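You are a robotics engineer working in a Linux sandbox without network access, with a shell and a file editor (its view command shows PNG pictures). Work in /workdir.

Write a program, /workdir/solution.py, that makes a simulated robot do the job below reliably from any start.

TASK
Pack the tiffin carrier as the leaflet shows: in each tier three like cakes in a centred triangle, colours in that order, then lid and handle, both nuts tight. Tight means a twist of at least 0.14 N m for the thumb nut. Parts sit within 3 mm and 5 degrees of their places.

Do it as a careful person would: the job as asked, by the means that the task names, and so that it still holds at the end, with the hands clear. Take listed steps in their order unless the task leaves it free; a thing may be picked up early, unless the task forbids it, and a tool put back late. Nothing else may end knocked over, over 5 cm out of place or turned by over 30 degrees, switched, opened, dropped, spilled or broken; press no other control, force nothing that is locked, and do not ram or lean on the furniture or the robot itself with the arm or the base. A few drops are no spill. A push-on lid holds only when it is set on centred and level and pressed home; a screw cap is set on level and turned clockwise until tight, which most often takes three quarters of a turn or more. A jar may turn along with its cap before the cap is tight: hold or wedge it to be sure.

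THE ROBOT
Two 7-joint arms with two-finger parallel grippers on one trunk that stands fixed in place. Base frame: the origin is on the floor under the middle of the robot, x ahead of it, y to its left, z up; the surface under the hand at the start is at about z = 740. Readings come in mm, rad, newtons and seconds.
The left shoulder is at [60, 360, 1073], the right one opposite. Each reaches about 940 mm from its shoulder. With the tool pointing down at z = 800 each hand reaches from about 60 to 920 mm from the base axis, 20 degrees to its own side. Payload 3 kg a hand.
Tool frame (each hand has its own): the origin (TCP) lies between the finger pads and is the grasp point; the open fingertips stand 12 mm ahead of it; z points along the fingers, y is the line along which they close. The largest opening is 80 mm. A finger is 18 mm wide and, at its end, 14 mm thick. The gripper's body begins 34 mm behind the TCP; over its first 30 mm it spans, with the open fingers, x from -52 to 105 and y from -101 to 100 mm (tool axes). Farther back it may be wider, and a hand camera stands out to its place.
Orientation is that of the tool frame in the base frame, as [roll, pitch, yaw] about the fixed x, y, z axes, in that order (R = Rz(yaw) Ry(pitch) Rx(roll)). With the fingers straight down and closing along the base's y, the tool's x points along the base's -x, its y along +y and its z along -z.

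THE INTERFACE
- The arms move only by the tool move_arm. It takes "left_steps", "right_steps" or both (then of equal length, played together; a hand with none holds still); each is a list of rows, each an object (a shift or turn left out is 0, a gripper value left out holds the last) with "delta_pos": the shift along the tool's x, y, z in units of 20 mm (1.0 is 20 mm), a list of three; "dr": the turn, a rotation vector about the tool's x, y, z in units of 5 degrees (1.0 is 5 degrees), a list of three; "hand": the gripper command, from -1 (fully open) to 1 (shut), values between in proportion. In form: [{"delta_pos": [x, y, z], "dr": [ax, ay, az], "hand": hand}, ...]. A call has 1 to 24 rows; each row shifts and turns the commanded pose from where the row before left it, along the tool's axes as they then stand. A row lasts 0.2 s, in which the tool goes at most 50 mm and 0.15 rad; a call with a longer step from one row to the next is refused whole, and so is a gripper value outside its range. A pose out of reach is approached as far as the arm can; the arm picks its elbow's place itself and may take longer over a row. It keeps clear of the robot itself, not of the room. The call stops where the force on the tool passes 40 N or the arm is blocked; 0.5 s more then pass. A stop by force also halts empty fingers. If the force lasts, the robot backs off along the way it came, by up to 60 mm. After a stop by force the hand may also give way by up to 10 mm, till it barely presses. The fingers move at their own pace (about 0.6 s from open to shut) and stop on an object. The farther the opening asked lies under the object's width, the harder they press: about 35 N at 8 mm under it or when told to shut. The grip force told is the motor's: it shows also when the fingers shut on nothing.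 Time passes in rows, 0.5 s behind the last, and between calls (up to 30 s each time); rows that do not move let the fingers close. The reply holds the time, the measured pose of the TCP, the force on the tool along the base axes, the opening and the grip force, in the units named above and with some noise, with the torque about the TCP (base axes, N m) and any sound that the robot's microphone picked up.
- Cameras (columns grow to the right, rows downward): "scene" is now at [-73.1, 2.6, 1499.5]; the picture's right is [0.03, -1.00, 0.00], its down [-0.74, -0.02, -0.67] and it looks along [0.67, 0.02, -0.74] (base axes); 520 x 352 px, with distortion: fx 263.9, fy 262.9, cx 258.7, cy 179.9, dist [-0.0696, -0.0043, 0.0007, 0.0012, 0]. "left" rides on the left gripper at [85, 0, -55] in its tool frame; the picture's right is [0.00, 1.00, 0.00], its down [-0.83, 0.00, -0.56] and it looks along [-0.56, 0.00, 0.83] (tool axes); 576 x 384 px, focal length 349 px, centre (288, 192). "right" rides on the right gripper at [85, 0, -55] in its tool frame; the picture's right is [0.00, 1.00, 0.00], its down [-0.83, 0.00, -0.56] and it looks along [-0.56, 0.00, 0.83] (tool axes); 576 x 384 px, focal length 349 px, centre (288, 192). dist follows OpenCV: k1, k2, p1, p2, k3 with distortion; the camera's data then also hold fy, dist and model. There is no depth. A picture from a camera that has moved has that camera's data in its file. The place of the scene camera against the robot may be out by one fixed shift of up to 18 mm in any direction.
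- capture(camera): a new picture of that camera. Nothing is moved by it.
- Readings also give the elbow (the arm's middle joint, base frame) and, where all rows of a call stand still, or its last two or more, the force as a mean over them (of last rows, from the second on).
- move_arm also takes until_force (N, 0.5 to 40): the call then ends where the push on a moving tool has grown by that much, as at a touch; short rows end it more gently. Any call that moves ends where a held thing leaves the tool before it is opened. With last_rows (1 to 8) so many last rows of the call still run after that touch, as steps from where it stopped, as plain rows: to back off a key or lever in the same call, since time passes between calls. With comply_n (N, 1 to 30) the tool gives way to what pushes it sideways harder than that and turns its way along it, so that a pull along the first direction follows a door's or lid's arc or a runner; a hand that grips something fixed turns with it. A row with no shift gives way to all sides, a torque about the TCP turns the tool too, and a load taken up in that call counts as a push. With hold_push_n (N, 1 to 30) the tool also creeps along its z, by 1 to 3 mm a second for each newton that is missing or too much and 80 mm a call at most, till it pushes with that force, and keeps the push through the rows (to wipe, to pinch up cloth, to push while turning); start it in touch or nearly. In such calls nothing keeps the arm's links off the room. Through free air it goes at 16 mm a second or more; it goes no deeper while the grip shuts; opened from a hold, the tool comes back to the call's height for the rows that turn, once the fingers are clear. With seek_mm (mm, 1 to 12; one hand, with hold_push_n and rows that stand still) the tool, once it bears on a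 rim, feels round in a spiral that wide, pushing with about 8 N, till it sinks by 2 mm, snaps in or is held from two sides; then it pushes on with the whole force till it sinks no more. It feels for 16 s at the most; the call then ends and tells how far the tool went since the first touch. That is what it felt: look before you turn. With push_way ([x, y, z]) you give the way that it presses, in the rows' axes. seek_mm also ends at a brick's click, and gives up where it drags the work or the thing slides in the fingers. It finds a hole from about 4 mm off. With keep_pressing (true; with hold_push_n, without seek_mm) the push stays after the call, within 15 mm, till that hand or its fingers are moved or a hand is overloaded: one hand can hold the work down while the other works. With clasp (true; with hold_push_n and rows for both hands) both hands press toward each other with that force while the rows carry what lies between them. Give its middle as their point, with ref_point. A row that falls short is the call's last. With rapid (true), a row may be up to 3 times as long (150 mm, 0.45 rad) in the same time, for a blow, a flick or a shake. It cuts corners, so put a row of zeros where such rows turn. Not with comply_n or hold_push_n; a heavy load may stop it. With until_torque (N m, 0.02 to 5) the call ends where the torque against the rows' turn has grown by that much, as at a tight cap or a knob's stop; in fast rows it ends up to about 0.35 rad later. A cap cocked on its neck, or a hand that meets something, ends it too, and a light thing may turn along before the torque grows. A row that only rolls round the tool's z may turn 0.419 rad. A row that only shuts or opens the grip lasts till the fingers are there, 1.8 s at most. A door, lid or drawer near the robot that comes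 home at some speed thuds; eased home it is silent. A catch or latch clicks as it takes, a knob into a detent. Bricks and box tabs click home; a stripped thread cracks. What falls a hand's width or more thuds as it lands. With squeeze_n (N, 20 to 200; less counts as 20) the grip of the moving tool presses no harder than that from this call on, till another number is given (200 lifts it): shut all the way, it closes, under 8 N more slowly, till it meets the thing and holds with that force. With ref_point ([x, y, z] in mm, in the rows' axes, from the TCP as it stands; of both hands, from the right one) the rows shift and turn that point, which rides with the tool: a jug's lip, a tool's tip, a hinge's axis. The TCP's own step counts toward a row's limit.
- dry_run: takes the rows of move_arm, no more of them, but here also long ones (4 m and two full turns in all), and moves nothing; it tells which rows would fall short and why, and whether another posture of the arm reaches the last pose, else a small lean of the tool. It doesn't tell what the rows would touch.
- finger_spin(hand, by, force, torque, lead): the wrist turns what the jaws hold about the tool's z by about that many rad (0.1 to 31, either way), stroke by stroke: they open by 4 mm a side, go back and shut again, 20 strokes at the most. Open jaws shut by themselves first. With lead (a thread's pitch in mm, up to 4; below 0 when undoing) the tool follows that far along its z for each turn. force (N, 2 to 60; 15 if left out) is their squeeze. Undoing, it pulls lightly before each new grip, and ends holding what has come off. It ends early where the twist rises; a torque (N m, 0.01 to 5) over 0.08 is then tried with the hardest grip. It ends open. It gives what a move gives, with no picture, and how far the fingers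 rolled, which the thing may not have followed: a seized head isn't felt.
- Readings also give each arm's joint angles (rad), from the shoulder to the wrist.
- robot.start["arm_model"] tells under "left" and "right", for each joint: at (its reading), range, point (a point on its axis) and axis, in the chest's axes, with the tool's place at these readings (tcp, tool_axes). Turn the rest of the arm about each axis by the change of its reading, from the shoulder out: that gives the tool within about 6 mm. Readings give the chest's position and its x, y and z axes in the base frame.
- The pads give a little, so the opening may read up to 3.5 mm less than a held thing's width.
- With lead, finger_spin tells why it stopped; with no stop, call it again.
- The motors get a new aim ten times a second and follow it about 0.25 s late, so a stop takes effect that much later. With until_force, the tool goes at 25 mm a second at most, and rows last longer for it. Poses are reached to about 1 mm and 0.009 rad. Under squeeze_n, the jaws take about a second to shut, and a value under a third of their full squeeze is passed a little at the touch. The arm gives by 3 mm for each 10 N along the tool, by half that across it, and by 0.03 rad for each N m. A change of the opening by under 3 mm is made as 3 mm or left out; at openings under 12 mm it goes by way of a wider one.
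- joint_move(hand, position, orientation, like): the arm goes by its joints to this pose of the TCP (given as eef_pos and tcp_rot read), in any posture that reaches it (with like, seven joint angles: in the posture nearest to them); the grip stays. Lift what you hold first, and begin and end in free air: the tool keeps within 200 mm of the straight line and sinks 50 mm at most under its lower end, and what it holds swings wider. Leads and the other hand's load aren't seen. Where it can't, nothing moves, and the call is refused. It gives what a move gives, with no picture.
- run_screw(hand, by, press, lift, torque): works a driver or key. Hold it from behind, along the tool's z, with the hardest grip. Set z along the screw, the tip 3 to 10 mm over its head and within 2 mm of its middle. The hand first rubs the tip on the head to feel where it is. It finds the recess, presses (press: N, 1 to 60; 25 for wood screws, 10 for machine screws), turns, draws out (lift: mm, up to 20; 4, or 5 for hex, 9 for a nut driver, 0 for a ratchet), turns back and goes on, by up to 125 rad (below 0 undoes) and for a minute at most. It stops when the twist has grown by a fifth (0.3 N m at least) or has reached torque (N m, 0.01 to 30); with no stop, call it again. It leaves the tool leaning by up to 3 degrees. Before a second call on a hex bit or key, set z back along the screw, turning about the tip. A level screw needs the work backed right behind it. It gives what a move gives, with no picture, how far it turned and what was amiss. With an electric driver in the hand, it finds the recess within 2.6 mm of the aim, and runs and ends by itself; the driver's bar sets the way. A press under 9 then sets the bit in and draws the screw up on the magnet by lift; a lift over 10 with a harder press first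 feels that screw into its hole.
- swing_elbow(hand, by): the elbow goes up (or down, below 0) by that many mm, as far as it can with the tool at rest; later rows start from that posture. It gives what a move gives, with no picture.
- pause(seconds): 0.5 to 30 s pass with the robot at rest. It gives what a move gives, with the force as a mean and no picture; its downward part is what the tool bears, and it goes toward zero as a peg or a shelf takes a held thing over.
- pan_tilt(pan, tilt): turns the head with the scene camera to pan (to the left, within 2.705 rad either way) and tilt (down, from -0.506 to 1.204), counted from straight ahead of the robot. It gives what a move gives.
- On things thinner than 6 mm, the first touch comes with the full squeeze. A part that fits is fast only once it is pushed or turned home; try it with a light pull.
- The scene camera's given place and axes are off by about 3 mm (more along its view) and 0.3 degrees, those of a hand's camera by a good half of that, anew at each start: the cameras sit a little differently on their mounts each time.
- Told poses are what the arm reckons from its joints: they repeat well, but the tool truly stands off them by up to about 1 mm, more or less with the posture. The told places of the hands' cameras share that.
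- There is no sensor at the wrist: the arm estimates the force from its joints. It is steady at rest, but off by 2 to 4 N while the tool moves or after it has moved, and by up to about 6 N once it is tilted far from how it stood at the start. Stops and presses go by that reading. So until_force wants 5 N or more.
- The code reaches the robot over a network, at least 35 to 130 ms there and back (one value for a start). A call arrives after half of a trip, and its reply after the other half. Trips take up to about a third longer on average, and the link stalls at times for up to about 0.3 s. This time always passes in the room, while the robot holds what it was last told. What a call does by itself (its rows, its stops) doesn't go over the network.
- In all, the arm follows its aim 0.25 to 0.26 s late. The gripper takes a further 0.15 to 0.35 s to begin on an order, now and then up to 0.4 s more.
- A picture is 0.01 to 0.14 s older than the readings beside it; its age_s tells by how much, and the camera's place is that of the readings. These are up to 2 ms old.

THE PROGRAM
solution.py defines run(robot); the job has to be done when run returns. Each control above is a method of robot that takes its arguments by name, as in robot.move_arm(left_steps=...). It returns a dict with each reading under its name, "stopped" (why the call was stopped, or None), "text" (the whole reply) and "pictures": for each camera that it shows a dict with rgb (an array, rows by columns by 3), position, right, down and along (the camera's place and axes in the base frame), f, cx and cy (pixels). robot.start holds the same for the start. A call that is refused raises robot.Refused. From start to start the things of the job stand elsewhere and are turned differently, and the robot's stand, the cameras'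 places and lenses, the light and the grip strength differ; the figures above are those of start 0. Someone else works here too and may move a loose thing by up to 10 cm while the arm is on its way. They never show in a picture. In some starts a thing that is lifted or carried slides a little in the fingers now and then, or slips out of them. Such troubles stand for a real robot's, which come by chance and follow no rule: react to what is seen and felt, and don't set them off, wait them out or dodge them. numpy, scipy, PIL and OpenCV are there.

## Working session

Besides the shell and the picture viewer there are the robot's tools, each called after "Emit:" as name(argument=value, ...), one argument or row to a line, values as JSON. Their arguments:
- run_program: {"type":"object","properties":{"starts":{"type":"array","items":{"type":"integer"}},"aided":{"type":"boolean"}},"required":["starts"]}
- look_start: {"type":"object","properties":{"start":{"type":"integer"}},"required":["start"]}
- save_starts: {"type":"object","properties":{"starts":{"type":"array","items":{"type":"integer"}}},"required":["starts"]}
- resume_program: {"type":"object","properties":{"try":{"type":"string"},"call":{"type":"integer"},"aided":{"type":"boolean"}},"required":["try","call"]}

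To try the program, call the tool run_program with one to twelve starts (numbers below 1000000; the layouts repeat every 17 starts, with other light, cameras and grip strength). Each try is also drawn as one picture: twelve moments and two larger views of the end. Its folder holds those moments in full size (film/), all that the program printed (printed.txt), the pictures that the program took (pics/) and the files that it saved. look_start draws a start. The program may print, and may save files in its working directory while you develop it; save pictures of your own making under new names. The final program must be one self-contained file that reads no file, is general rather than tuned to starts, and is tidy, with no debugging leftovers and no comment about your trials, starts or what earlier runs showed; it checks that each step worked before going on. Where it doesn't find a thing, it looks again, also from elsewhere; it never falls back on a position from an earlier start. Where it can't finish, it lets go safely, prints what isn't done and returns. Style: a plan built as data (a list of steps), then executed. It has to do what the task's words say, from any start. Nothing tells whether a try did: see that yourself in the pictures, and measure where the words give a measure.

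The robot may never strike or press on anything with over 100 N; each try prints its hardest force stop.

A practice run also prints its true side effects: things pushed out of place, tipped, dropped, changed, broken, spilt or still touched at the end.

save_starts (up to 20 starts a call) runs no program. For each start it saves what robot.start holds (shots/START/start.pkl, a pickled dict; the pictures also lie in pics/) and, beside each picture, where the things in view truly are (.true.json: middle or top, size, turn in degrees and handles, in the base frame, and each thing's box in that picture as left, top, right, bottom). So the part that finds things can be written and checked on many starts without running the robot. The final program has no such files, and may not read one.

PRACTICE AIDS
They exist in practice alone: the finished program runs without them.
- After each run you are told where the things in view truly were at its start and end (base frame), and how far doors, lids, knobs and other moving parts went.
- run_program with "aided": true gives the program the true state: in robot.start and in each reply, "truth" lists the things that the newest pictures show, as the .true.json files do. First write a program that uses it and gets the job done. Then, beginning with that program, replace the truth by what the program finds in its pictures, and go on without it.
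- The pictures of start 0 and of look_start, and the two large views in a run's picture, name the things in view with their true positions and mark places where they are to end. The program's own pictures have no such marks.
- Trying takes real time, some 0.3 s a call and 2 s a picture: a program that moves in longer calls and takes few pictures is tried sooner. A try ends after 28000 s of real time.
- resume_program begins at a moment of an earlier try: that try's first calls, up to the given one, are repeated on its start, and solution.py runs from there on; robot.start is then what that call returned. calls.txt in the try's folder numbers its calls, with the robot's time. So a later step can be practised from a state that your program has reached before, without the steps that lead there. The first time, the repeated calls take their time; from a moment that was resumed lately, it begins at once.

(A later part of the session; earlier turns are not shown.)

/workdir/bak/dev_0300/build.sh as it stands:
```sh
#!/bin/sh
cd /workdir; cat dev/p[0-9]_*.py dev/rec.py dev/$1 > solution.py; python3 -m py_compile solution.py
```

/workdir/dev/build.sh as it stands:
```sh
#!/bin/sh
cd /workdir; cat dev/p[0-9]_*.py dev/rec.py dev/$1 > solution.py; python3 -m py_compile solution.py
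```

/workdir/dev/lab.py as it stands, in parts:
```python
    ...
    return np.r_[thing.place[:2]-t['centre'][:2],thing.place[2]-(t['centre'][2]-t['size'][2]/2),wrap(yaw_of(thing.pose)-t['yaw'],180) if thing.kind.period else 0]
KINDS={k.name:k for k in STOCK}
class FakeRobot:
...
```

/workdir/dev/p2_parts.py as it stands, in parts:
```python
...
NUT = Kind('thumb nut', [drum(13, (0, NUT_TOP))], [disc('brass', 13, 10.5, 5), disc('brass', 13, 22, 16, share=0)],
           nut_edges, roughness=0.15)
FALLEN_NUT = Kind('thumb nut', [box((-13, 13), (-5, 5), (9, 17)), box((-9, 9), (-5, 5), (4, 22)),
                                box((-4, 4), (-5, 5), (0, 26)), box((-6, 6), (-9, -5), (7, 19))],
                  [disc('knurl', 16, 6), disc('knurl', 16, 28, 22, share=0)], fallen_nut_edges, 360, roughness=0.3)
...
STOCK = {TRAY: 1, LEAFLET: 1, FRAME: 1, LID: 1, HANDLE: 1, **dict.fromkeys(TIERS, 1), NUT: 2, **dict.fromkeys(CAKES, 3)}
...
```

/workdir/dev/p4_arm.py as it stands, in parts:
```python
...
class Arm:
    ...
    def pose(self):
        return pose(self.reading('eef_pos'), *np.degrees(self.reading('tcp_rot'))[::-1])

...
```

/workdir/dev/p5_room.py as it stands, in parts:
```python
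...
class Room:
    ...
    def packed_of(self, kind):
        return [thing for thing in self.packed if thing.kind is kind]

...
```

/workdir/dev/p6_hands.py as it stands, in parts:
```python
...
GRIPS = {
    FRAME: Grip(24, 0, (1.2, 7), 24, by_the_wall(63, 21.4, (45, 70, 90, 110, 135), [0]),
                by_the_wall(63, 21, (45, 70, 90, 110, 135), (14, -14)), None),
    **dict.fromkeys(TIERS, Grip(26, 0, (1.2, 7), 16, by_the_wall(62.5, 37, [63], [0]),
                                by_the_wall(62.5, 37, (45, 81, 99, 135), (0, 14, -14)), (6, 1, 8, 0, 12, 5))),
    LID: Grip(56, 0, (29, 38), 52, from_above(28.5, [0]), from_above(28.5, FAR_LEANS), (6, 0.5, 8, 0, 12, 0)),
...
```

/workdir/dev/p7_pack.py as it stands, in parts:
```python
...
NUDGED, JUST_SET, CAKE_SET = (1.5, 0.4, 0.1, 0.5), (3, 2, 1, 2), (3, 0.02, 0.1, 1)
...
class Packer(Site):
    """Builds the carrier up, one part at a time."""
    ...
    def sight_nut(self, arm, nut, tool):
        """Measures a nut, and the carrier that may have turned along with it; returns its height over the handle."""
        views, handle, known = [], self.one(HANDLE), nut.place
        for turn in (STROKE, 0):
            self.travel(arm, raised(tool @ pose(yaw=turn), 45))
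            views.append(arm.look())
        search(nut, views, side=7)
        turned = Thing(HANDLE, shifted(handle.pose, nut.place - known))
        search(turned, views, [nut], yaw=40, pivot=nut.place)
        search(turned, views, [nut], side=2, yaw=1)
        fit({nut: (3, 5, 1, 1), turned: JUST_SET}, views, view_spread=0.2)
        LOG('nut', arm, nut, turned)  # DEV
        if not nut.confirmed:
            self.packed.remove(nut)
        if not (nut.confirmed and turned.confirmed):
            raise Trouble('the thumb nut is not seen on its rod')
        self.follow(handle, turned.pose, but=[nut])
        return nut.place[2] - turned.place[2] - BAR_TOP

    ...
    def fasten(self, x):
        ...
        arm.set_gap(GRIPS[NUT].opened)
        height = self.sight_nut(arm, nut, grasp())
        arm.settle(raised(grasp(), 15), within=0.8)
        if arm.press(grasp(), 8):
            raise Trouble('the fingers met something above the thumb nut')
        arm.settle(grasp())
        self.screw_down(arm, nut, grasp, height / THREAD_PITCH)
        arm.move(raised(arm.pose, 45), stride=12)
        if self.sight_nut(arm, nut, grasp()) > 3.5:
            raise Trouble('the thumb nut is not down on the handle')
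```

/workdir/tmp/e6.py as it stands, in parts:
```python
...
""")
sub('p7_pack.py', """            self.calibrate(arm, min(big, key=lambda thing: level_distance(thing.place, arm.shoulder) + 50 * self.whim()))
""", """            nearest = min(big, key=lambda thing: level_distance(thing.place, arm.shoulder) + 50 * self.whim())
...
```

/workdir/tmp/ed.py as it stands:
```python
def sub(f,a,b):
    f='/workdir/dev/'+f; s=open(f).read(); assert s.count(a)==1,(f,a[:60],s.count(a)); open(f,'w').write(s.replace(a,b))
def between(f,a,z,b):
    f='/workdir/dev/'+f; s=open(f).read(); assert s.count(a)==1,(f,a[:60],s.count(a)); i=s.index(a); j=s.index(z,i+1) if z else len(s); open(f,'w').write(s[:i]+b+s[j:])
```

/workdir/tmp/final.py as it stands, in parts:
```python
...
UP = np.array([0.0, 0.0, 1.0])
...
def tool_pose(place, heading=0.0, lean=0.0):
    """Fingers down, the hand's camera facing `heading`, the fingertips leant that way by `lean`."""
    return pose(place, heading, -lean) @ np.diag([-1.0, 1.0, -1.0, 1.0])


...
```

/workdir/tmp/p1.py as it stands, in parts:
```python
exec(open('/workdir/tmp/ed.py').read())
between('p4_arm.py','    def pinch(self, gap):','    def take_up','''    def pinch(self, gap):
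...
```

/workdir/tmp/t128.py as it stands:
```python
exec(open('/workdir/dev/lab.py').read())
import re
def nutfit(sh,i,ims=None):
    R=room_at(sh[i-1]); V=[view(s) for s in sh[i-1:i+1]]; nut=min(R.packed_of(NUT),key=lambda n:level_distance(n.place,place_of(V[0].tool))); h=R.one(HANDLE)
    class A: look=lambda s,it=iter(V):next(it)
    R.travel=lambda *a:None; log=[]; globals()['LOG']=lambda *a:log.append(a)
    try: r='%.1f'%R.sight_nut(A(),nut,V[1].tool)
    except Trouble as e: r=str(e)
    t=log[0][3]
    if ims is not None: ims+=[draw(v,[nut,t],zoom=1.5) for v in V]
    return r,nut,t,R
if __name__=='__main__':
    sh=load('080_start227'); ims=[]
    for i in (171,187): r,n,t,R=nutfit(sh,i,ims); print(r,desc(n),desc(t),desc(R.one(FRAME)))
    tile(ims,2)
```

```bash
cd /workdir && python3 tmp/t128.py && cat > tmp/e.py <<'E'
exec(open('/workdir/tmp/ed.py').read())
sub('p7_pack.py','''turned: JUST_SET}, views, view_spread=0.2)''','''turned: JUST_SET}, views, self.packed_of(NUT), view_spread=0.2)''')
sub('dev/../lab.py'[7:],"KINDS={k.name:k for k in STOCK}","KINDS={k.name:k for k in STOCK}")
E
python3 tmp/e.py; python3 tmp/t128.py; python3 dev/mkresume.py 080_start204 159 12 13 r && sh dev/build.sh resume.py; sed -n 735,750p runs/080_start204/calls.txt; tail -30 runs/080_start204/notes.txt | head -20 | cut -c1-200; grep -n "^\[159\]" runs/080_start204/log.txt | cut -c1-220
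```

```text
3.1 [715.81 -18.8  910.99] yaw -57.78 tilt 0.26 sup 0.97 n 148 [675.66  50.28 902.87] yaw -58.36 tilt 0.86 sup 0.81 n 269 [674.13  48.42 739.98] yaw -57.89 tilt 0.22 sup 0.00 n 0
3.2 [715.65 -19.03 910.92] yaw -57.72 tilt 0.34 sup 0.98 n 149 [672.24  50.93 902.71] yaw -58.58 tilt 0.27 sup 0.72 n 235 [672.02  50.68 739.95] yaw -59.46 tilt 0.21 sup 0.00 n 0
3.3 [715.75 -18.71 910.81] yaw -57.78 tilt 0.23 sup 0.97 n 148 [675.76  50.19 902.53] yaw -58.34 tilt 1.08 sup 0.89 n 203 [674.23  48.33 739.98] yaw -57.87 tilt 0.22 sup 0.00 n 0
3.3 [715.58 -18.95 910.73] yaw -57.72 tilt 0.26 sup 0.98 n 149 [672.74  50.2  902.4 ] yaw -58.64 tilt 0.64 sup 0.87 n 195 [672.52  49.95 739.95] yaw -59.52 tilt 0.21 sup 0.00 n 0
735 1529.6 s move_arm
736 1529.9 s capture
737 1533.4 s move_arm
738 1533.5 s capture
739 1538.4 s move_arm
740 1538.5 s capture
741 1542.3 s move_arm
742 1543.7 s move_arm
743 1543.8 s capture
744 1545.4 s move_arm
745 1548.2 s move_arm
746 1550.1 s move_arm
747 1551.6 s move_arm
748 1553.7 s move_arm
749 1554.7 s move_arm
750 1557.5 s move_arm
[387] 2646s l carrier gap 79.8 grip 0.1 Fz 0.7 frame [642.08 103.36 741.  ] yaw -92.5  tilt 0.1 sup 0.94/108
        lid [643.61 104.56 873.75] yaw -93.3  tilt 0.3 sup 0.96/278
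        handle [644.19 104.93 903.49] yaw -92.6  tilt 0.5 sup 0.96/443
[399] 2702s l carrier gap 79.8 grip 0.0 Fz -0.8 frame [641.95 103.32 741.08] yaw -92.6  tilt 0.1 sup 0.97/111
        lid [643.48 104.69 873.76] yaw -93.3  tilt 0.3 sup 0.96/279
        handle [644.03 105.05 903.53] yaw -92.6  tilt 0.4 sup 0.96/484
[411] 2766s l carrier gap 79.8 grip 0.0 Fz 1.5 frame [641.82 103.08 741.04] yaw -92.5  tilt 0.1 sup 0.92/104
        lid [643.41 104.49 873.7 ] yaw -93.2  tilt 0.3 sup 0.96/279
        handle [643.96 104.87 903.39] yaw -92.6  tilt 0.3 sup 0.95/477
TROUBLE 2765.5 not found: thumb nut
[423] 2826s l carrier gap 79.8 grip 0.1 Fz 0.8 frame [642.03 103.42 741.17] yaw -92.6  tilt 0.1 sup 0.94/106
        lid [643.57 104.72 873.79] yaw -93.2  tilt 0.3 sup 0.96/278
        handle [644.08 105.06 903.58] yaw -92.6  tilt 0.3 sup 0.96/484
[435] 2888s l carrier gap 79.8 grip 0.0 Fz 0.8 frame [642.07 103.3  741.17] yaw -92.6  tilt 0.1 sup 0.96/109
        lid [643.57 104.78 873.67] yaw -93.2  tilt 0.3 sup 0.97/280
        handle [644.1  105.14 903.27] yaw -92.6  tilt 0.2 sup 0.95/478
[447] 2948s l carrier gap 79.8 grip 0.0 Fz 0.2 frame [642.34 103.29 741.16] yaw -92.6  tilt 0.1 sup 0.95/105
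        lid [643.81 104.76 873.72] yaw -93.1  tilt 0.4 sup 0.96/278
        handle [644.35 105.14 903.46] yaw -92.6  tilt 0.3 sup 0.94/478
TROUBLE 2947.5 not found: thumb nut
584:[159] 1545.4 l move_arm n4   -> [760.6 360.4 783.6] h -50.2 t 0.2 F [-0.2 -1.6  0.7] M [0.37 0.03 0.  ] gap 44.0 grip 0.0  <left joints allow a turn about the tool's z of: [3.142, -3.316]>
585:[159] 1548.2 l move_arm n11  {'until_force': 8} -> [760.9 360.  756. ] h -49.9 t 0.4 F [-1.3 -1.5  0. ] M [ 0.32 -0.02 -0.04] gap 44.0 grip 0.1  <left joints allow a turn about the tool's z of: [3.316, -3.316]>
586:[159] 1550.1 l move_arm n2 [0.0]  -> [760.9 360.  755.9] h -49.9 t 0.4 F [-1.1 -1.5  0. ] M [ 0.32 -0.02 -0.04] gap 24.6 grip 44.1  <left joints allow a turn about the tool's z of: [3.316, -3.316]>
587:[159] 1551.6 l move_arm n4   -> [760.8 360.2 780. ] h -49.9 t 0.4 F [-0.6 -3.6 -0.5] M [ 0.51 -0.08 -0.12] gap 24.6 grip 43.8  <left joints allow a turn about the tool's z of: [3.316, -3.316]>
588:[159] 1553.7 l move_arm n9   -> [760.4 360.  924. ] h -49.9 t 0.4 F [-1.6 -1.7 -0.1] M [ 0.45 -0.19  0.01] gap 0.0 grip 31.7 stopped in row 6 (left hand): the held thing left the tool; the commanded pose is now the m
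589:[159] 1554.7 l move_arm n2   -> [760.6 359.7 954. ] h -49.9 t 0.4 F [-0.9 -2.1  0.3] M [ 0.45 -0.12 -0.02] gap 0.0 grip 31.8  <left joints allow a turn about the tool's z of: [3.142, -3.142]>
590:[159] 1557.5 l move_arm n11   -> [ 449.2  520.3 1111. ] h 0.0 t 0.1 F [-1.  -2.2  0.2] M [ 0.41 -0.15  0.04] gap 0.0 grip 31.9  <left joints allow a turn about the tool's z of: [4.189, -3.491]>
591:[159] 1559.4 l move_arm n2 [80.0]  -> [ 449.5  520.2 1110.8] h 0.0 t 0.1 F [-0.6 -1.9 -0.1] M [ 0.36 -0.02  0.1 ] gap 79.8 grip 0.1  <left joints allow a turn about the tool's z of: [4.189, -3.491]>
592:[159] 1560.8 l move_arm n4   -> [ 469.9  449.7 1104. ] h 0.1 t 18.0 F [-1.2 -1.9 -0.4] M [ 0.42 -0.05  0.03] gap 79.8 grip 0.0  <left joints allow a turn about the tool's z of: [3.491, -2.269]>
```

```bash
cd /workdir && sed -i 's/grasp()) > 3.5:/grasp()) > 4:/' dev/p7_pack.py && sh dev/build.sh resume.py
```

```text
(no output)
```

Emit:
resume_program(
  try="080_start204",
  call=750,
)

```text
start 204: the program ran to its end; ended at 2174 s after 239 calls; force stops 0; side effects: none; picture: runs/081_start204/film.png
truly, at the start (base frame, mm): tiffin frame middle [643.0, 101.0, 830.0], turned -92.0 degrees; tiffin tier middle [695.0, 310.0, 763.0], turned -78.0 degrees; ang ku cake middle [422.0, 40.0, 751.0], turned -162.0 degrees; ang ku cake middle [785.0, -260.0, 751.0], turned -114.0 degrees; ang ku cake middle [414.0, -215.0, 751.0], turned -58.0 degrees; tiffin tier middle [718.0, -113.0, 763.0], turned -94.0 degrees; pandan cup cake middle [573.0, -229.0, 757.0], turned -112.0 degrees; pandan cup cake middle [417.0, -132.0, 751.0], turned 4.0 degrees; pandan cup cake middle [685.0, -339.0, 751.0], turned 87.0 degrees; tiffin tier middle [828.0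, 552.0, 763.0], turned -171.0 degrees; apam cake middle [416.0, 145.0, 753.0], turned 149.0 degrees; apam cake middle [717.0, -273.0, 753.0], turned 84.0 degrees; apam cake middle [537.0, -60.0, 759.0], turned -111.0 degrees; tiffin lid middle [493.0, 315.0, 755.0], turned -117.0 degrees; tiffin handle middle [503.0, 95.0, 762.0], turned -110.0 degrees; thumb nut middle [859.0, 350.0, 747.0], turned 42.0 degrees
truly, at the end (base frame, mm): tiffin frame middle [663.0, 25.0, 830.0], turned -93.0 degrees; tiffin tier middle [664.0, 25.0, 771.0], turned -93.0 degrees; tiffin tier middle [664.0, 26.0, 813.0], turned -93.0 degrees; tiffin tier middle [663.0, 26.0, 855.0], turned 86.0 degrees; tiffin lid middle [664.0, 26.0, 889.0], turned -141.0 degrees; tiffin handle middle [664.0, 24.0, 926.0], turned -92.0 degrees; thumb nut middle [659.0, -54.0, 917.0], turned 101.0 degrees; thumb nut middle [668.0, 104.0, 917.0], turned 151.0 degrees
recover: the left arm stopped short: stopped in row 5 (left hand): the held thing left the tool; the commanded pose is now the measured one
True
second thumb nut True
hands clear True
```

```bash
cd /workdir && cut -c1-220 runs/081_start204/notes.txt | head -70; cut -c1-175 runs/081_start204/log.txt | sed 's/<left joints.*//; s/<right joints.*//' | sed -n 25,100p
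```

```text
[11] 1604s l carrier gap 79.8 grip 0.1 Fz 0.3 frame [645.73 105.86 740.04] yaw -93.0  tilt 0.1 sup 0.75/76
        lid [643.46 104.73 873.68] yaw -94.0  tilt 0.1 sup 0.96/280
        handle [644.02 105.03 903.33] yaw -92.6  tilt 0.2 sup 0.95/486
[15] 1644s l carrier gap 80.1 grip 0.1 Fz 0.3 frame [661.85  27.16 740.13] yaw -92.2  tilt 0.1 sup 0.90/152
        lid [663.43  28.69 873.65] yaw -93.7  tilt 0.1 sup 0.88/253
        handle [663.68  25.51 903.22] yaw -92.4  tilt 0.4 sup 0.95/438
[18] 1662s l under gap 44.0 grip 0.0 Fz -0.3 thumb nut [603.9  172.34 740.  ] yaw 93.9 in hand [25.94 -0.23 65.31] tilt 0.0 sup 0.93/157
        thumb nut [603.3  172.5  739.64] yaw 94.7 in hand [26.62 -0.03 65.39] tilt 0.0 sup 1.00/68
[18] 1668s l taken gap 25.5 grip 44.3 Fz 0.4 thumb nut [603.86 172.49 740.  ] yaw 94.1 in hand [ 4.82 -0.06 19.62] tilt 0.0 sup 0.93/157
        48.91
TROUBLE 1670.6 the left arm stopped short: stopped in row 5 (left hand): the held thing left the tool; the commanded pose is now the measured one
[30] 1725s l carrier gap 80.1 grip 0.0 Fz 0.8 frame [661.8   27.57 740.09] yaw -92.2  tilt 0.1 sup 0.89/148
        lid [663.39  28.87 873.65] yaw -93.6  tilt 0.1 sup 0.90/258
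        handle [663.67  25.67 903.09] yaw -92.4  tilt 0.7 sup 0.95/442
[33] 1739s l under gap 44.0 grip 0.0 Fz 0.1 thumb nut [548.28 382.89 740.  ] yaw 67.5 in hand [25.05  0.03 65.37] tilt 0.0 sup 0.98/168
        thumb nut [548.06 382.25 739.75] yaw 68.3 in hand [25.12 -0.65 65.61] tilt 0.0 sup 1.00/68
[33] 1746s l taken gap 25.5 grip 43.9 Fz -0.6 thumb nut [548.21 382.51 740.  ] yaw 67.6 in hand [ 5.07 -0.24 19.95] tilt 0.0 sup 0.98/168
        42.47
[46] 1817s l carrier gap 80.1 grip 0.0 Fz 1.8 frame [661.76  27.37 740.15] yaw -92.2  tilt 0.1 sup 0.85/145
        lid [663.39  28.7  873.46] yaw -93.6  tilt 0.1 sup 0.91/259
        handle [663.7   25.42 902.82] yaw -92.4  tilt 0.8 sup 0.95/440
[48] 1825s l carrier gap 80.1 grip 0.0 Fz 0.7 frame [661.79  27.31 740.2 ] yaw -92.2  tilt 0.1 sup 0.82/137
        lid [663.38  28.83 873.43] yaw -93.6  tilt 0.1 sup 0.90/256
        handle [663.66  25.57 902.94] yaw -92.3  tilt 0.8 sup 0.95/441
[50] 1836s l under gap 44.0 grip 0.1 Fz -1.1 thumb nut [540.8  379.98 740.  ] yaw -0.0 in hand [ 0.52  0.   65.8 ] tilt 0.0 sup 1.00/152
        thumb nut [540.48 379.91 739.88] yaw 0.0 in hand [ 0.67 -0.29 65.91] tilt 0.0 sup 1.00/76
[50] 1842s l taken gap 25.2 grip 44.1 Fz 0.4 thumb nut [540.67 379.91 740.  ] yaw 0.0 in hand [ 0.04  0.2  15.2 ] tilt 0.0 sup 1.00/152
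        1.56
[51] 1852s l sight gap 25.2 grip 44.0 Fz -0.2 thumb nut [658.79 -50.69 938.1 ] yaw -32.2 in hand [ 0.04  0.2  15.2 ] tilt 0.1 sup 1.00/152
        thumb nut [659.5  -50.4  937.88] yaw -32.2 in hand [ 0.23  0.94 15.42] tilt 0.3 sup 0.94/63
        thumb nut [659.85 -54.05 935.7 ] yaw -32.2 in hand [-3.44  0.8  17.59] tilt 2.7 sup 0.97/66
[51] 1852s l carrier gap 25.2 grip 44.0 Fz -0.2 frame [663.66  26.74 740.15] yaw -92.4  tilt 0.1 sup 0.73/30
        lid [663.27  28.52 873.66] yaw -93.6 in hand [77.74 15.21 79.88] tilt 0.1 sup 0.72/41
        handle [663.67  25.06 902.9 ] yaw -92.4 in hand [74.34 15.15 50.63] tilt 0.8 sup 0.92/118
[51] 1854s l aligned gap 25.2 grip 44.0 Fz -0.3 [-0.4   0.12  0.07 -0.21 -0.11 -0.15]
[52] 1856s l sight gap 25.2 grip 44.1 Fz -1.6 thumb nut [659.88 -52.56 917.48] yaw -32.3 in hand [ 0.23  0.94 15.42] tilt 0.2 sup 1.00/152
        thumb nut [659.44 -52.35 917.86] yaw -32.3 in hand [ 0.5   0.52 15.05] tilt 0.3 sup 0.91/59
        thumb nut [659.78 -55.38 915.99] yaw -32.3 in hand [-2.57  0.47 16.88] tilt 1.7 sup 0.86/56
[52] 1856s l engaged gap 25.2 grip 44.1 Fz -1.6 True
        thumb nut [659.44 -52.35 917.86] yaw -32.3 in hand [ 0.5   0.52 15.05] tilt 0.3 sup 1.00/152
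[52] 1859s l twisted gap 25.2 grip 44.5 Fz 4.5 thumb nut [659.73 -53.54 915.36] yaw -72.7 in hand [ 0.5   0.52 15.05] tilt 0.2 sup 1.00/152
[52] 1859s l seated gap 25.2 grip 44.5 Fz 4.5 [ 80.28  -1.04 175.24]
[54] 1876s r nut gap 43.7 grip 0.0 Fz 0.7 thumb nut [659.62 -53.58 915.73] yaw -92.4 in hand [-0.08  1.74 61.27] tilt 0.2 sup 1.00/152
        handle [663.51  23.92 903.63] yaw -91.6 in hand [-41.25 -64.07  73.25] tilt 0.4 sup 0.89/206
[54] 1890s r stroke gap 40.0 grip 0.0 Fz 1.2 1.99
        None
[54] 1903s r stroke gap 40.0 grip 0.0 Fz -0.4 1.99
        None
[54] 1916s r stroke gap 40.0 grip 0.0 Fz 1.4 1.99
        None
[54] 1929s r stroke gap 40.0 grip 0.0 Fz 0.0 1.99
        None
[54] 1941s r stroke gap 40.0 grip 0.0 Fz 2.3 1.99
        None
[54] 1954s r stroke gap 40.0 grip 0.1 Fz 1.5 1.99
        None
[54] 1966s r stroke gap 40.0 grip 0.2 Fz -1.0 1.99
        None
[54] 1979s r stroke gap 40.0 grip 0.1 Fz -0.7 1.99
        None
[54] 1992s r stroke gap 40.0 grip 0.1 Fz -1.3 1.99
        None
[54] 2004s r stroke gap 40.0 grip 0.1 Fz 1.1 1.99
        None
[54] 2017s r stroke gap 40.0 grip 0.0 Fz 1.1 1.99
        None
[54] 2029s r stroke gap 40.0 grip 0.0 Fz 0.3 1.99
        None
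[54] 2042s r stroke gap 40.0 grip 0.1 Fz 0.4 1.99
        None
[11] 1622.4 l move_arm n4   -> [651.6  73.3 930.3] h -2.7 t 0.2 F [-2.1  1.6 -0.2] M [0.4  0.03 0.11] gap 73.9 grip 43.4  
[11] 1623.8 l move_arm n4   -> [656.2  56.8 930.6] h -2.7 t 0.2 F [-1.7  1.3  0.2] M [0.37 0.01 0.04] gap 73.9 grip 44.0  
[11] 1625.3 l move_arm n4   -> [660.   40.3 929.7] h -2.6 t 0.7 F [-1.9  1.9 -1.8] M [ 0.2   0.08 -0.03] gap 73.9 grip 43.8  
[11] 1626.5 l move_arm n3   -> [663.5  24.7 930.5] h -2.6 t 0.1 F [-0.7  1.7 -1.6] M [ 0.09  0.13 -0.05] gap 73.9 grip 44.1  
[11] 1628.1 l move_arm n2 [80.0]  -> [663.4  23.5 931.6] h -2.6 t 0.0 F [-1.1 -1.3 -0.1] M [ 0.23 -0.19  0.04] gap 80.1 grip 0.0  
[11] 1629.8 l move_arm n5   -> [663.4  24.1 976.8] h -2.6 t 0.0 F [ 0.2 -2.4 -0.2] M [0.4  0.06 0.03] gap 80.1 grip 0.1  
[11] 1631.6 l move_arm n6   -> [ 613.8   41.2 1136.7] h -19.1 t 8.9 F [-1.  -1.8 -0.3] M [0.3  0.05 0.  ] gap 80.1 grip 0.1  
[12] 1635.6 l move_arm n16   -> [ 662.8   20.1 1143.5] h -109.4 t 24.8 F [-0.8 -2.3 -0.3] M [ 0.42 -0.01 -0.02] gap 80.1 grip 0.0  
[13] 1640.2 l move_arm n15   -> [ 653.5   28.8 1053.7] h -18.7 t 13.9 F [-0.6 -2.1 -0.3] M [ 0.33 -0.16  0.08] gap 80.1 grip 0.1  
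[14] 1644.0 l move_arm n15   -> [ 660.6   16.4 1053.4] h -109.0 t 22.2 F [ 0.1 -3.2  0.3] M [ 0.51  0.05 -0.05] gap 80.1 grip 0.1  
[15] 1648.4 l move_arm n16   -> [ 511.2  248.2 1024.7] h -13.8 t 10.0 F [-1.  -2.9  0.1] M [ 0.53 -0.14 -0.09] gap 80.1 grip 0.0  
[16] 1652.0 l move_arm n13   -> [616.8 191.2 883.3] h 55.8 t 26.1 F [ 0.3 -2.4 -0.8] M [ 0.29 -0.01  0.15] gap 80.1 grip 0.0  
[16] 1653.0 l move_arm n2   -> [616.2 191.  868. ] h 56.3 t 25.7 F [ 0.7 -1.8 -0.4] M [ 0.31 -0.03  0.06] gap 80.1 grip 0.1  
[17] 1655.2 l move_arm n3   -> [616.2 191.3 914.8] h 56.3 t 25.6 F [ 0.1 -1.7 -0.9] M [ 0.17  0.07 -0.05] gap 80.1 grip 0.1  
[17] 1658.8 l move_arm n15   -> [600.6 171.8 915.5] h 3.7 t 23.8 F [-0.5 -2.1  0.2] M [ 0.5  -0.07  0.08] gap 80.1 grip 0.2  
[17] 1660.2 l move_arm n4   -> [600.9 172.6 810.2] h 3.8 t 24.3 F [-0.4 -1.9 -0.3] M [ 0.35 -0.1   0.17] gap 80.1 grip 0.0  
[17] 1661.7 l move_arm n2 [44.0]  -> [600.8 172.4 810.2] h 3.8 t 24.2 F [-0.5 -2.1 -0.3] M [ 0.36 -0.09  0.18] gap 44.0 grip 0.0  
[18] 1663.3 l move_arm n4   -> [601.7 172.3 788. ] h 4.4 t 24.2 F [-1.1 -2.6  0.8] M [ 0.5  -0.15  0.17] gap 44.0 grip 0.1  
[18] 1666.2 l move_arm n11  {'until_force': 8} -> [600.3 172.2 759.9] h 3.9 t 23.7 F [-0.4 -3.5  0.3] M [ 0.59 -0.13  0.28] gap 44.0 grip 0.0  
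[18] 1667.6 l move_arm n2 [0.0]  -> [600.4 172.3 759.9] h 3.9 t 23.7 F [-0.5 -3.6  0.4] M [ 0.61 -0.13  0.28] gap 25.5 grip 44.3  
[18] 1669.1 l move_arm n4   -> [600.7 172.5 784.4] h 3.9 t 23.7 F [-0.1 -1.8 -0.5] M [ 0.31 -0.11 -0.02] gap 25.5 grip 44.0  
[18] 1670.6 l move_arm n6   -> [599.3 172.2 884.6] h 3.9 t 23.6 F [-1.3 -2.3  0.2] M [ 0.5  -0.05 -0.01] gap 0.0 grip 33.9 stopped in row 5 (left hand): the held thing left th
[18] 1672.0 l move_arm n2 [9.0]  -> [599.3 172.1 884.6] h 4.0 t 23.7 F [-1.5 -2.3  0.5] M [ 0.42 -0.1   0.05] gap 10.1 grip 0.1  
[18] 1673.3 l move_arm n3   -> [599.4 171.9 929.5] h 4.0 t 23.6 F [-1.9 -2.5 -0.1] M [ 0.41 -0.2   0.01] gap 10.1 grip 0.0  
[18] 1676.3 l move_arm n12   -> [ 449.8  520.3 1110.9] h -0.3 t 0.1 F [-0.3 -2.9  0.6] M [0.42 0.06 0.04] gap 10.1 grip 0.0  
[18] 1678.4 l move_arm n2 [80.0]  -> [ 450.   520.1 1110.8] h 0.0 t 0.1 F [-0.2 -2.4  0.3] M [ 0.46  0.06 -0.03] gap 80.1 grip 0.0  
[18] 1679.8 l move_arm n4   -> [ 470.2  449.9 1104.7] h -0.1 t 18.0 F [-1.3 -1.5 -0.4] M [ 0.28 -0.03  0.06] gap 80.1 grip 0.0  
[19] 1682.8 l move_arm n7   -> [ 700.   451.2 1105. ] h -0.2 t 8.0 F [-0.8 -1.7  1.2] M [ 0.36  0.03 -0.1 ] gap 80.1 grip 0.1  
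[20] 1685.3 l move_arm n9   -> [ 680.1  168.9 1104.4] h 0.2 t 7.9 F [-0.3 -2.  -0.1] M [0.43 0.06 0.06] gap 80.1 grip 0.0  
[21] 1688.3 l move_arm n7   -> [ 470.5  168.9 1104.7] h 0.1 t 17.9 F [ 0.  -2.2 -0.5] M [ 0.35  0.06 -0.12] gap 80.1 grip 0.2  
[22] 1691.1 l move_arm n10   -> [ 450.1  521.  1109.4] h -0.2 t 0.3 F [-1.7 -1.8  0.5] M [ 0.43 -0.27 -0.04] gap 80.1 grip 0.0  
[22] 1692.1 r move_arm n2 [80.0]  -> [ 450.1 -520.  1109.2] h -0.1 t 0.0 F [ 1.9  0.3 -0.7] M [-0.05  0.07  0.1 ] gap 79.8 grip 0.0  
[22] 1694.1 r move_arm n6   -> [ 469.5 -360.1 1105.1] h 0.2 t 17.9 F [ 1.   0.4 -1. ] M [-0.01  0.01 -0.07] gap 79.8 grip 0.0  
[23] 1696.5 r move_arm n7   -> [ 700.4 -361.2 1104.2] h 0.1 t 8.1 F [ 0.5 -0.9  2.1] M [ 0.14 -0.05  0.04] gap 79.8 grip 0.1  
[24] 1699.2 r move_arm n9   -> [ 681.5  -78.7 1104.5] h -0.1 t 8.1 F [ 0.3 -0.3  0.5] M [ 0.05 -0.1   0.07] gap 79.8 grip 0.0  
[25] 1701.4 r move_arm n7   -> [ 469.3  -79.8 1104.3] h -0.3 t 17.8 F [ 0.3 -0.3  1.1] M [ 0.13 -0.13 -0.03] gap 79.8 grip 0.1  
[26] 1708.4 r move_arm n13   -> [ 451.2 -521.1 1110.4] h 0.3 t 0.1 F [ 2.3  2.1 -0.4] M [-0.2   0.26  0.09] gap 79.8 grip 0.0  
[26] 1711.8 l move_arm n14   -> [ 615.8   43.2 1135.1] h -18.7 t 9.2 F [-0.7 -2.3  0.2] M [ 0.48 -0.05  0.06] gap 80.1 grip 0.2  
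[26] 1712.9 l move_arm n2   -> [ 613.6   42.6 1137.2] h -19.1 t 9.0 F [-0.2 -3.1  0.2] M [ 0.43 -0.03 -0.03] gap 80.1 grip 0.0  
[27] 1716.9 l move_arm n16   -> [ 661.7   20.5 1143.8] h -108.9 t 25.0 F [-0.3 -2.   1.3] M [ 0.32 -0.06 -0.01] gap 80.1 grip 0.0  
[28] 1721.4 l move_arm n15   -> [ 654.2   29.2 1053.8] h -18.8 t 13.8 F [-0.9 -1.6  0.2] M [ 0.35 -0.09 -0.07] gap 80.1 grip 0.1  
[29] 1725.2 l move_arm n15   -> [ 660.5   15.7 1052.9] h -109.2 t 22.2 F [-0.2 -2.8  0.8] M [ 0.49 -0.04 -0.13] gap 80.1 grip 0.0  
[30] 1729.9 l move_arm n18   -> [ 443.6  381.7 1026.2] h 3.2 t 9.9 F [-1.1 -2.9 -1.1] M [ 0.67 -0.26  0.02] gap 80.1 grip 0.1  
[31] 1732.5 l move_arm n8   -> [567.2 395.5 867.6] h 32.7 t 26.1 F [ 0.  -1.1 -0.5] M [ 0.09 -0.04  0.05] gap 80.1 grip 0.0  
[32] 1737.3 l move_arm n16   -> [544.7 384.5 809.9] h -22.5 t 24.1 F [-1.3 -2.1  0.2] M [ 0.31 -0.13  0.22] gap 80.1 grip 0.1  
[32] 1738.9 l move_arm n2 [44.0]  -> [544.7 384.3 809.9] h -22.5 t 24.1 F [-1.3 -1.9  0.1] M [ 0.3  -0.14  0.21] gap 44.0 grip 0.0  
[33] 1740.6 l move_arm n4   -> [545.3 383.9 787.9] h -22.5 t 24.1 F [ 0.1 -3.2  0.3] M [ 0.6  -0.06  0.26] gap 44.0 grip 0.1  
[33] 1743.4 l move_arm n11  {'until_force': 8} -> [546.3 383.3 759.9] h -22.5 t 24.1 F [-1.1 -1.4 -0.2] M [ 0.39 -0.17  0.25] gap 44.0 grip 0.0  
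[33] 1744.4 l move_arm n2   -> [545.2 384.1 760.3] h -22.0 t 23.7 F [-0.4 -2.4 -0.5] M [ 0.58 -0.18  0.19] gap 44.0 grip 0.0  
[33] 1746.4 l move_arm n2 [0.0]  -> [545.2 384.1 760.3] h -22.0 t 23.7 F [-0.5 -2.4 -0.6] M [ 0.57 -0.19  0.2 ] gap 25.5 grip 43.9  
[33] 1747.8 l move_arm n4   -> [545.2 383.8 785.4] h -22.0 t 23.7 F [-0.9 -2.5 -0.3] M [ 0.46 -0.03  0.04] gap 25.5 grip 44.5  
[33] 1750.7 l move_arm n11   -> [543.8 378.8 782.7] h -22.2 t 48.6 F [-1.5 -1.3 -0.6] M [ 0.24  0.05 -0.12] gap 25.5 grip 43.8  
[33] 1752.3 l move_arm n5  {'until_force': 10} -> [542.6 379.6 765.1] h -22.2 t 47.9 F [ 0.6 -1.7  0.3] M [0.22 0.05 0.21] gap 25.5 grip 44.1  
[33] 1753.4 l move_arm n2   -> [543.3 378.8 765. ] h -22.2 t 48.6 F [-0.4 -1.1  0.9] M [ 0.12 -0.09  0.06] gap 25.5 grip 43.8  
[33] 1754.4 l move_arm n2   -> [543.2 379.1 765.9] h -21.7 t 48.3 F [ 0.  -0.7 -0.2] M [ 0.24  0.01 -0.05] gap 25.5 grip 44.1  
[33] 1755.5 l move_arm n2   -> [543.1 379.4 765.4] h -22.2 t 47.9 F [-0.2 -0.4 -0.5] M [ 0.13  0.04 -0.07] gap 25.5 grip 44.0  
[33] 1756.5 l move_arm n2   -> [543.1 379.3 764.9] h -22.2 t 48.6 F [-0.1 -0.4 -0.2] M [ 0.06 -0.01  0.  ] gap 25.5 grip 44.3  
[33] 1757.5 l move_arm n2   -> [542.9 379.  766.1] h -22.2 t 48.3 F [ 0.1 -0.9 -0.2] M [ 0.15  0.05 -0.06] gap 25.5 grip 43.8  
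[33] 1760.2 l move_arm n13  {'until_force': 6} -> [542.8 379.2 756. ] h -22.2 t 48.3 F [-0.2 -1.  -0.2] M [0.17 0.12 0.11] gap 25.5 grip 43.8 stopped in row 10 (left hand): th
[33] 1761.4 l move_arm n2 [40.0]  -> [542.8 379.1 756. ] h -22.2 t 48.3 F [-0.3 -0.9 -0.3] M [0.17 0.11 0.11] gap 40.3 grip 0.0  
[33] 1763.0 l move_arm n5   -> [542.3 379.3 800.8] h -21.7 t 48.3 F [ 0.  -1.   0.2] M [ 0.23  0.04 -0.12] gap 40.3 grip 0.1  
[33] 1766.1 l move_arm n12   -> [559.7 391.9 866.3] h 32.1 t 26.0 F [-0.3 -1.3 -1.4] M [ 0.36  0.03 -0.14] gap 40.3 grip 0.0  
[33] 1768.1 l move_arm n2 [80.0]  -> [559.7 391.8 866.4] h 32.1 t 26.0 F [-0.4 -1.3 -1.4] M [ 0.36  0.02 -0.14] gap 80.1 grip 0.0  
[34] 1770.9 l move_arm n9   -> [ 447.8  519.1 1110.8] h 0.2 t 0.1 F [-1.3 -2.2  0.1] M [ 0.48 -0.13  0.  ] gap 80.1 grip 0.0  
[34] 1772.0 l move_arm n2   -> [ 450.2  519.3 1109.9] h -0.2 t 0.1 F [-0.6 -2.7  0.8] M [ 0.5  -0.08 -0.07] gap 80.1 grip 0.1  
[34] 1773.0 l move_arm n2 [80.0]  -> [ 450.2  519.3 1109.8] h -0.2 t 0.1 F [-0.4 -2.7  0.5] M [ 0.49 -0.06 -0.07] gap 80.1 grip 0.0  
[34] 1774.6 l move_arm n4   -> [ 470.6  450.6 1105.1] h 0.1 t 17.9 F [-0.7 -2.2  0.3] M [ 0.4   0.09 -0.14] gap 80.1 grip 0.0  
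[35] 1776.9 l move_arm n7   -> [ 699.5  450.4 1104.1] h 0.3 t 8.0 F [ 0.  -1.8  0.4] M [ 0.34  0.02 -0.09] gap 80.1 grip 0.0  
[36] 1779.7 l move_arm n9   -> [ 678.5  170.2 1106.4] h -0.2 t 8.0 F [-0.6 -3.  -0.1] M [0.5  0.06 0.01] gap 80.1 grip 0.1  
[37] 1781.8 l move_arm n7   -> [ 469.9  170.3 1104.4] h 0.1 t 18.0 F [-0.5 -0.9  1.5] M [ 0.34 -0.05  0.  ] gap 80.1 grip 0.1  
[38] 1784.6 l move_arm n10   -> [ 451.2  520.9 1111.9] h -0.3 t 0.0 F [-0.6 -2.2  0. ] M [ 0.39 -0.12 -0.01] gap 80.1 grip 0.1  
[38] 1785.7 r move_arm n2 [80.0]  -> [ 451.7 -520.5 1110.2] h 0.3 t 0.1 F [1.4 0.2 1.1] M [-0.04  0.15  0.06] gap 79.8 grip 0.0  
[38] 1787.7 r move_arm n6   -> [ 469.7 -359.8 1105.1] h -0.0 t 18.1 F [ 1.4 -0.5 -0.1] M [0.06 0.01 0.06] gap 79.8 grip 0.1  
[39] 1790.0 r move_arm n7   -> [ 699.7 -359.9 1105. ] h 0.1 t 8.0 F [-0.4  1.7  3.2] M [-0.15 -0.17  0.05] gap 79.8 grip 0.0  
[40] 1792.7 r move_arm n9   -> [ 680.5  -80.5 1104.3] h -0.1 t 7.9 F [ 1.7 -2.2  0.4] M [0.11 0.1  0.06] gap 79.8 grip 0.1  
[41] 1795.0 r move_arm n7   -> [ 470.   -80.  1105.5] h 0.1 t 17.9 F [-0.4 -0.8  0.7] M [ 0.05 -0.17 -0.02] gap 79.8 grip 0.0  
```

View /workdir/runs/081_start204/film.png

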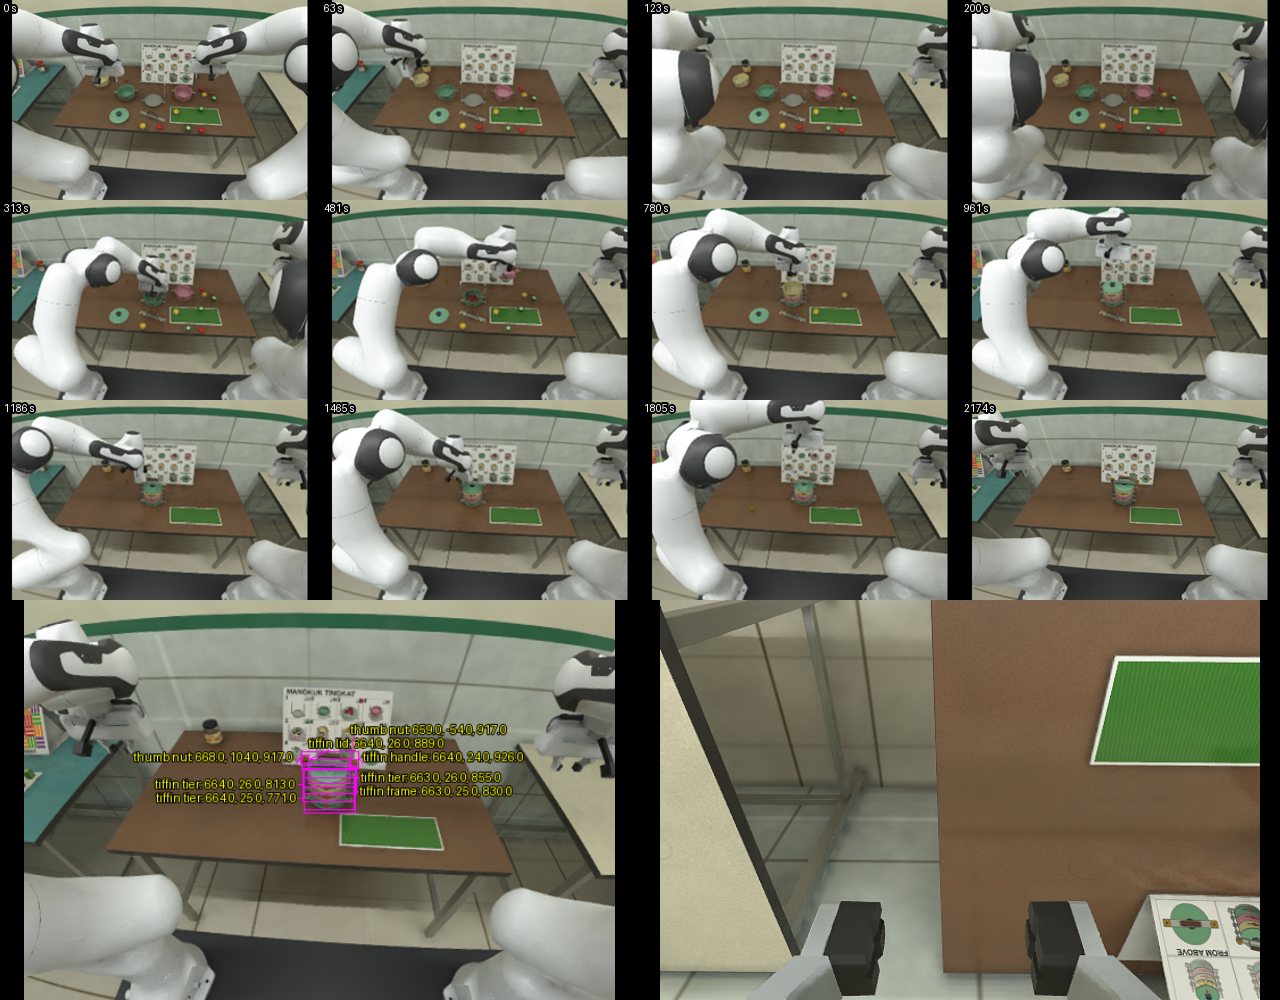

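```bash
cd /workdir && sed -i "s/^KINDS=.*/KINDS={k.name:k for k in STOCK}/" dev/lab.py && grep -n " 172[0-9]\.\| 173[0-9]\." runs/081_start204/calls.txt && python3 dev/mkresume.py 081_start204 30 12 13 r 2>&1 | tail -3; cat >> dev/resume.py <<'E'

_su = Packer.stand_up
def _flip(self, fallen, kind):
    global NEARLY_UPRIGHT
    Packer.stand_up = _su
    keep, grip = NEARLY_UPRIGHT, GRIPS[FALLEN_NUT]
    NEARLY_UPRIGHT = pose(17.3 * UP, roll=-162)
    GRIPS[FALLEN_NUT] = grip._replace(fine=[tool_pose((0, -5.4, 18.4), -90, -46), tool_pose((0, -3, 20), 90, 24)])
    try: _su(self, fallen, kind)
    finally: NEARLY_UPRIGHT, GRIPS[FALLEN_NUT] = keep, grip
Packer.stand_up = _flip
E
sh dev/build.sh resume.py
```

```text
846:846 1721.4 s move_arm
847:847 1721.5 s capture
848:848 1725.2 s move_arm
849:849 1725.3 s capture
850:850 1729.9 s move_arm
851:851 1730.0 s capture
852:852 1732.5 s move_arm
853:853 1732.6 s capture
854:854 1737.3 s move_arm
855:855 1738.9 s move_arm
856:856 1739.0 s capture
```

Emit:
resume_program(
  try="081_start204",
  call=849,
)

```text
start 204: the program ran to its end; ended at 2207 s after 161 calls; force stops 0; side effects: none; picture: runs/082_start204/film.png
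truly, at the start (base frame, mm): tiffin frame middle [643.0, 101.0, 830.0], turned -92.0 degrees; tiffin tier middle [695.0, 310.0, 763.0], turned -78.0 degrees; ang ku cake middle [422.0, 40.0, 751.0], turned -162.0 degrees; ang ku cake middle [785.0, -260.0, 751.0], turned -114.0 degrees; ang ku cake middle [414.0, -215.0, 751.0], turned -58.0 degrees; tiffin tier middle [718.0, -113.0, 763.0], turned -94.0 degrees; pandan cup cake middle [573.0, -229.0, 757.0], turned -112.0 degrees; pandan cup cake middle [417.0, -132.0, 751.0], turned 4.0 degrees; pandan cup cake middle [685.0, -339.0, 751.0], turned 87.0 degrees; tiffin tier middle [828.0, 552.0, 763.0], turned -171.0 degrees; apam cake middle [416.0, 145.0, 753.0], turned 149.0 degrees; apam cake middle [717.0, -273.0, 753.0], turned 84.0 degrees; apam cake middle [537.0, -60.0, 759.0], turned -111.0 degrees; tiffin lid middle [493.0, 315.0, 755.0], turned -117.0 degrees; tiffin handle middle [503.0, 95.0, 762.0], turned -110.0 degrees; thumb nut middle [859.0, 350.0, 747.0], turned 42.0 degrees
truly, at the end (base frame, mm): tiffin frame middle [663.0, 26.0, 830.0], turned -94.0 degrees; tiffin tier middle [663.0, 26.0, 771.0], turned -94.0 degrees; tiffin tier middle [664.0, 27.0, 813.0], turned -94.0 degrees; tiffin tier middle [663.0, 27.0, 855.0], turned 86.0 degrees; tiffin lid middle [663.0, 27.0, 889.0], turned -141.0 degrees; tiffin handle middle [663.0, 24.0, 926.0], turned -93.0 degrees; thumb nut middle [657.0, -53.0, 917.0], turned -164.0 degrees; thumb nut middle [668.0, 105.0, 917.0], turned 150.0 degrees
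True
second thumb nut: the left arm stopped short: stopped in row 4 (left hand): the held thing left the tool; the commanded pose is now the measured one
second thumb nut True
hands clear True
```

```bash
cd /workdir && cut -c1-200 runs/082_start204/notes.txt | grep -v "^        None\|stroke" | head -70; grep -c stroke runs/082_start204/notes.txt;  grep -A1 stroke runs/082_start204/notes.txt | tail -6 | cut -c1-200
```

```text
[11] 1774s l carrier gap 80.1 grip 0.0 Fz 0.0 frame [661.82  27.36 740.15] yaw -92.2  tilt 0.0 sup 0.87/148
        lid [663.43  28.69 873.53] yaw -93.6  tilt 0.1 sup 0.88/253
        handle [663.72  25.37 902.86] yaw -92.4  tilt 0.5 sup 0.96/443
[13] 1782s l carrier gap 80.1 grip 0.0 Fz 1.3 frame [661.84  27.26 740.17] yaw -92.2  tilt 0.1 sup 0.89/150
        lid [663.49  28.79 873.6 ] yaw -93.6  tilt 0.1 sup 0.88/253
        handle [663.77  25.57 903.19] yaw -92.4  tilt 0.6 sup 0.95/441
[15] 1792s l under gap 44.0 grip 0.1 Fz 0.4 thumb nut [465.64 519.46 740.  ] yaw 0.0 in hand [ 0.01  0.3  65.5 ] tilt 0.0 sup 1.00/121
        thumb nut [465.43 518.97 740.08] yaw 0.0 in hand [ 0.13 -0.21 65.42] tilt 0.0 sup 1.00/76
[15] 1798s l taken gap 24.6 grip 44.4 Fz 0.4 thumb nut [465.52 519.19 740.  ] yaw 0.0 in hand [ 0.08 -0.13 15.6 ] tilt 0.0 sup 1.00/121
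        2.47
TROUBLE 1799.7 the left arm stopped short: stopped in row 4 (left hand): the held thing left the tool; the commanded pose is now the measured one
[27] 1850s l carrier gap 80.1 grip 0.1 Fz 1.1 frame [662.02  27.48 740.13] yaw -92.3  tilt 0.1 sup 0.84/142
        lid [663.58  28.71 873.65] yaw -93.6  tilt 0.1 sup 0.87/251
        handle [663.87  25.44 903.1 ] yaw -92.4  tilt 0.6 sup 0.95/438
[29] 1858s l carrier gap 80.1 grip 0.1 Fz 0.9 frame [661.74  27.01 740.19] yaw -92.2  tilt 0.1 sup 0.88/148
        lid [663.37  28.68 873.58] yaw -93.6  tilt 0.1 sup 0.86/246
        handle [663.66  25.45 903.11] yaw -92.4  tilt 0.7 sup 0.94/437
[31] 1869s l under gap 44.0 grip 0.0 Fz 0.4 thumb nut [466.72 516.49 740.  ] yaw 0.0 in hand [ 1.26 -0.06 66.59] tilt 0.0 sup 1.00/124
        thumb nut [466.59 516.35 740.08] yaw 0.0 in hand [ 1.37 -0.22 66.51] tilt 0.0 sup 1.00/76
[31] 1875s l taken gap 24.6 grip 44.0 Fz 0.1 thumb nut [466.65 516.41 740.  ] yaw 0.0 in hand [-0.28  0.16 15.1 ] tilt 0.0 sup 1.00/124
        3.17
[32] 1887s l sight gap 24.6 grip 43.7 Fz 0.7 thumb nut [658.72 -51.36 938.1 ] yaw -82.6 in hand [-0.28  0.16 15.1 ] tilt 0.2 sup 1.00/124
        thumb nut [659.12 -49.88 937.27] yaw -82.6 in hand [ 1.21  0.49 15.93] tilt 0.4 sup 0.97/60
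        thumb nut [658.81 -56.16 933.35] yaw -82.6 in hand [-5.08  0.45 19.84] tilt 3.3 sup 0.95/59
[32] 1887s l carrier gap 24.6 grip 43.7 Fz 0.7 frame [661.37  26.85 740.26] yaw -92.3  tilt 0.1 sup 1.00/42
        lid [662.86  28.48 873.98] yaw -93.6 in hand [79.54  0.35 79.38] tilt 0.1 sup 0.73/47
        handle [663.37  24.81 902.95] yaw -92.4 in hand [75.95  1.16 50.41] tilt 0.7 sup 0.83/80
[32] 1888s l aligned gap 24.6 grip 43.2 Fz -0.1 [ 0.14  0.04 -0.12 -0.06 -0.28 -0.17]
[33] 1891s l sight gap 24.6 grip 43.2 Fz 0.1 thumb nut [657.74 -52.01 915.97] yaw -82.1 in hand [ 1.21  0.49 15.93] tilt 0.2 sup 1.00/124
        thumb nut [657.88 -51.73 915.82] yaw -82.1 in hand [ 1.5   0.62 16.08] tilt 0.7 sup 0.97/62
        thumb nut [657.61 -57.56 912.21] yaw -82.1 in hand [-4.34  0.54 19.7 ] tilt 3.0 sup 0.97/61
[33] 1891s l engaged gap 24.6 grip 43.2 Fz 0.1 True
        thumb nut [657.88 -51.73 915.82] yaw -82.1 in hand [ 1.5   0.62 16.08] tilt 0.7 sup 1.00/124
[33] 1891s l seated gap 24.6 grip 43.2 Fz 0.1 [ 78.64  -0.83 175.56]
[35] 1908s r nut gap 43.7 grip 0.0 Fz 1.1 thumb nut [657.91 -53.01 915.79] yaw -92.3 in hand [-0.14  0.   60.82] tilt 0.2 sup 1.00/152
        handle [663.    24.46 903.43] yaw -92.5 in hand [-40.57 -66.25  73.33] tilt 0.3 sup 0.91/208
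        the twist at the wrist rose to the torque asked for
        the twist at the wrist rose to the torque asked for
[37] 2200s r nut gap 41.2 grip 0.2 Fz 1.8 thumb nut [658.03 -53.07 909.79] yaw -92.3 in hand [-0.13  0.08 60.41] tilt 0.4 sup 1.00/152
        handle [663.73  24.43 903.58] yaw -93.1 in hand [-40.15 -66.56  66.4 ] tilt 0.0 sup 0.91/204
21
[35] 2150s r stroke gap 40.0 grip 0.0 Fz -0.3 1.99
        None
[35] 2169s r stroke gap 40.0 grip 0.1 Fz 0.2 1.40
        the twist at the wrist rose to the torque asked for
[35] 2187s r stroke gap 41.2 grip 0.0 Fz 1.0 0.30
        the twist at the wrist rose to the torque asked for
```

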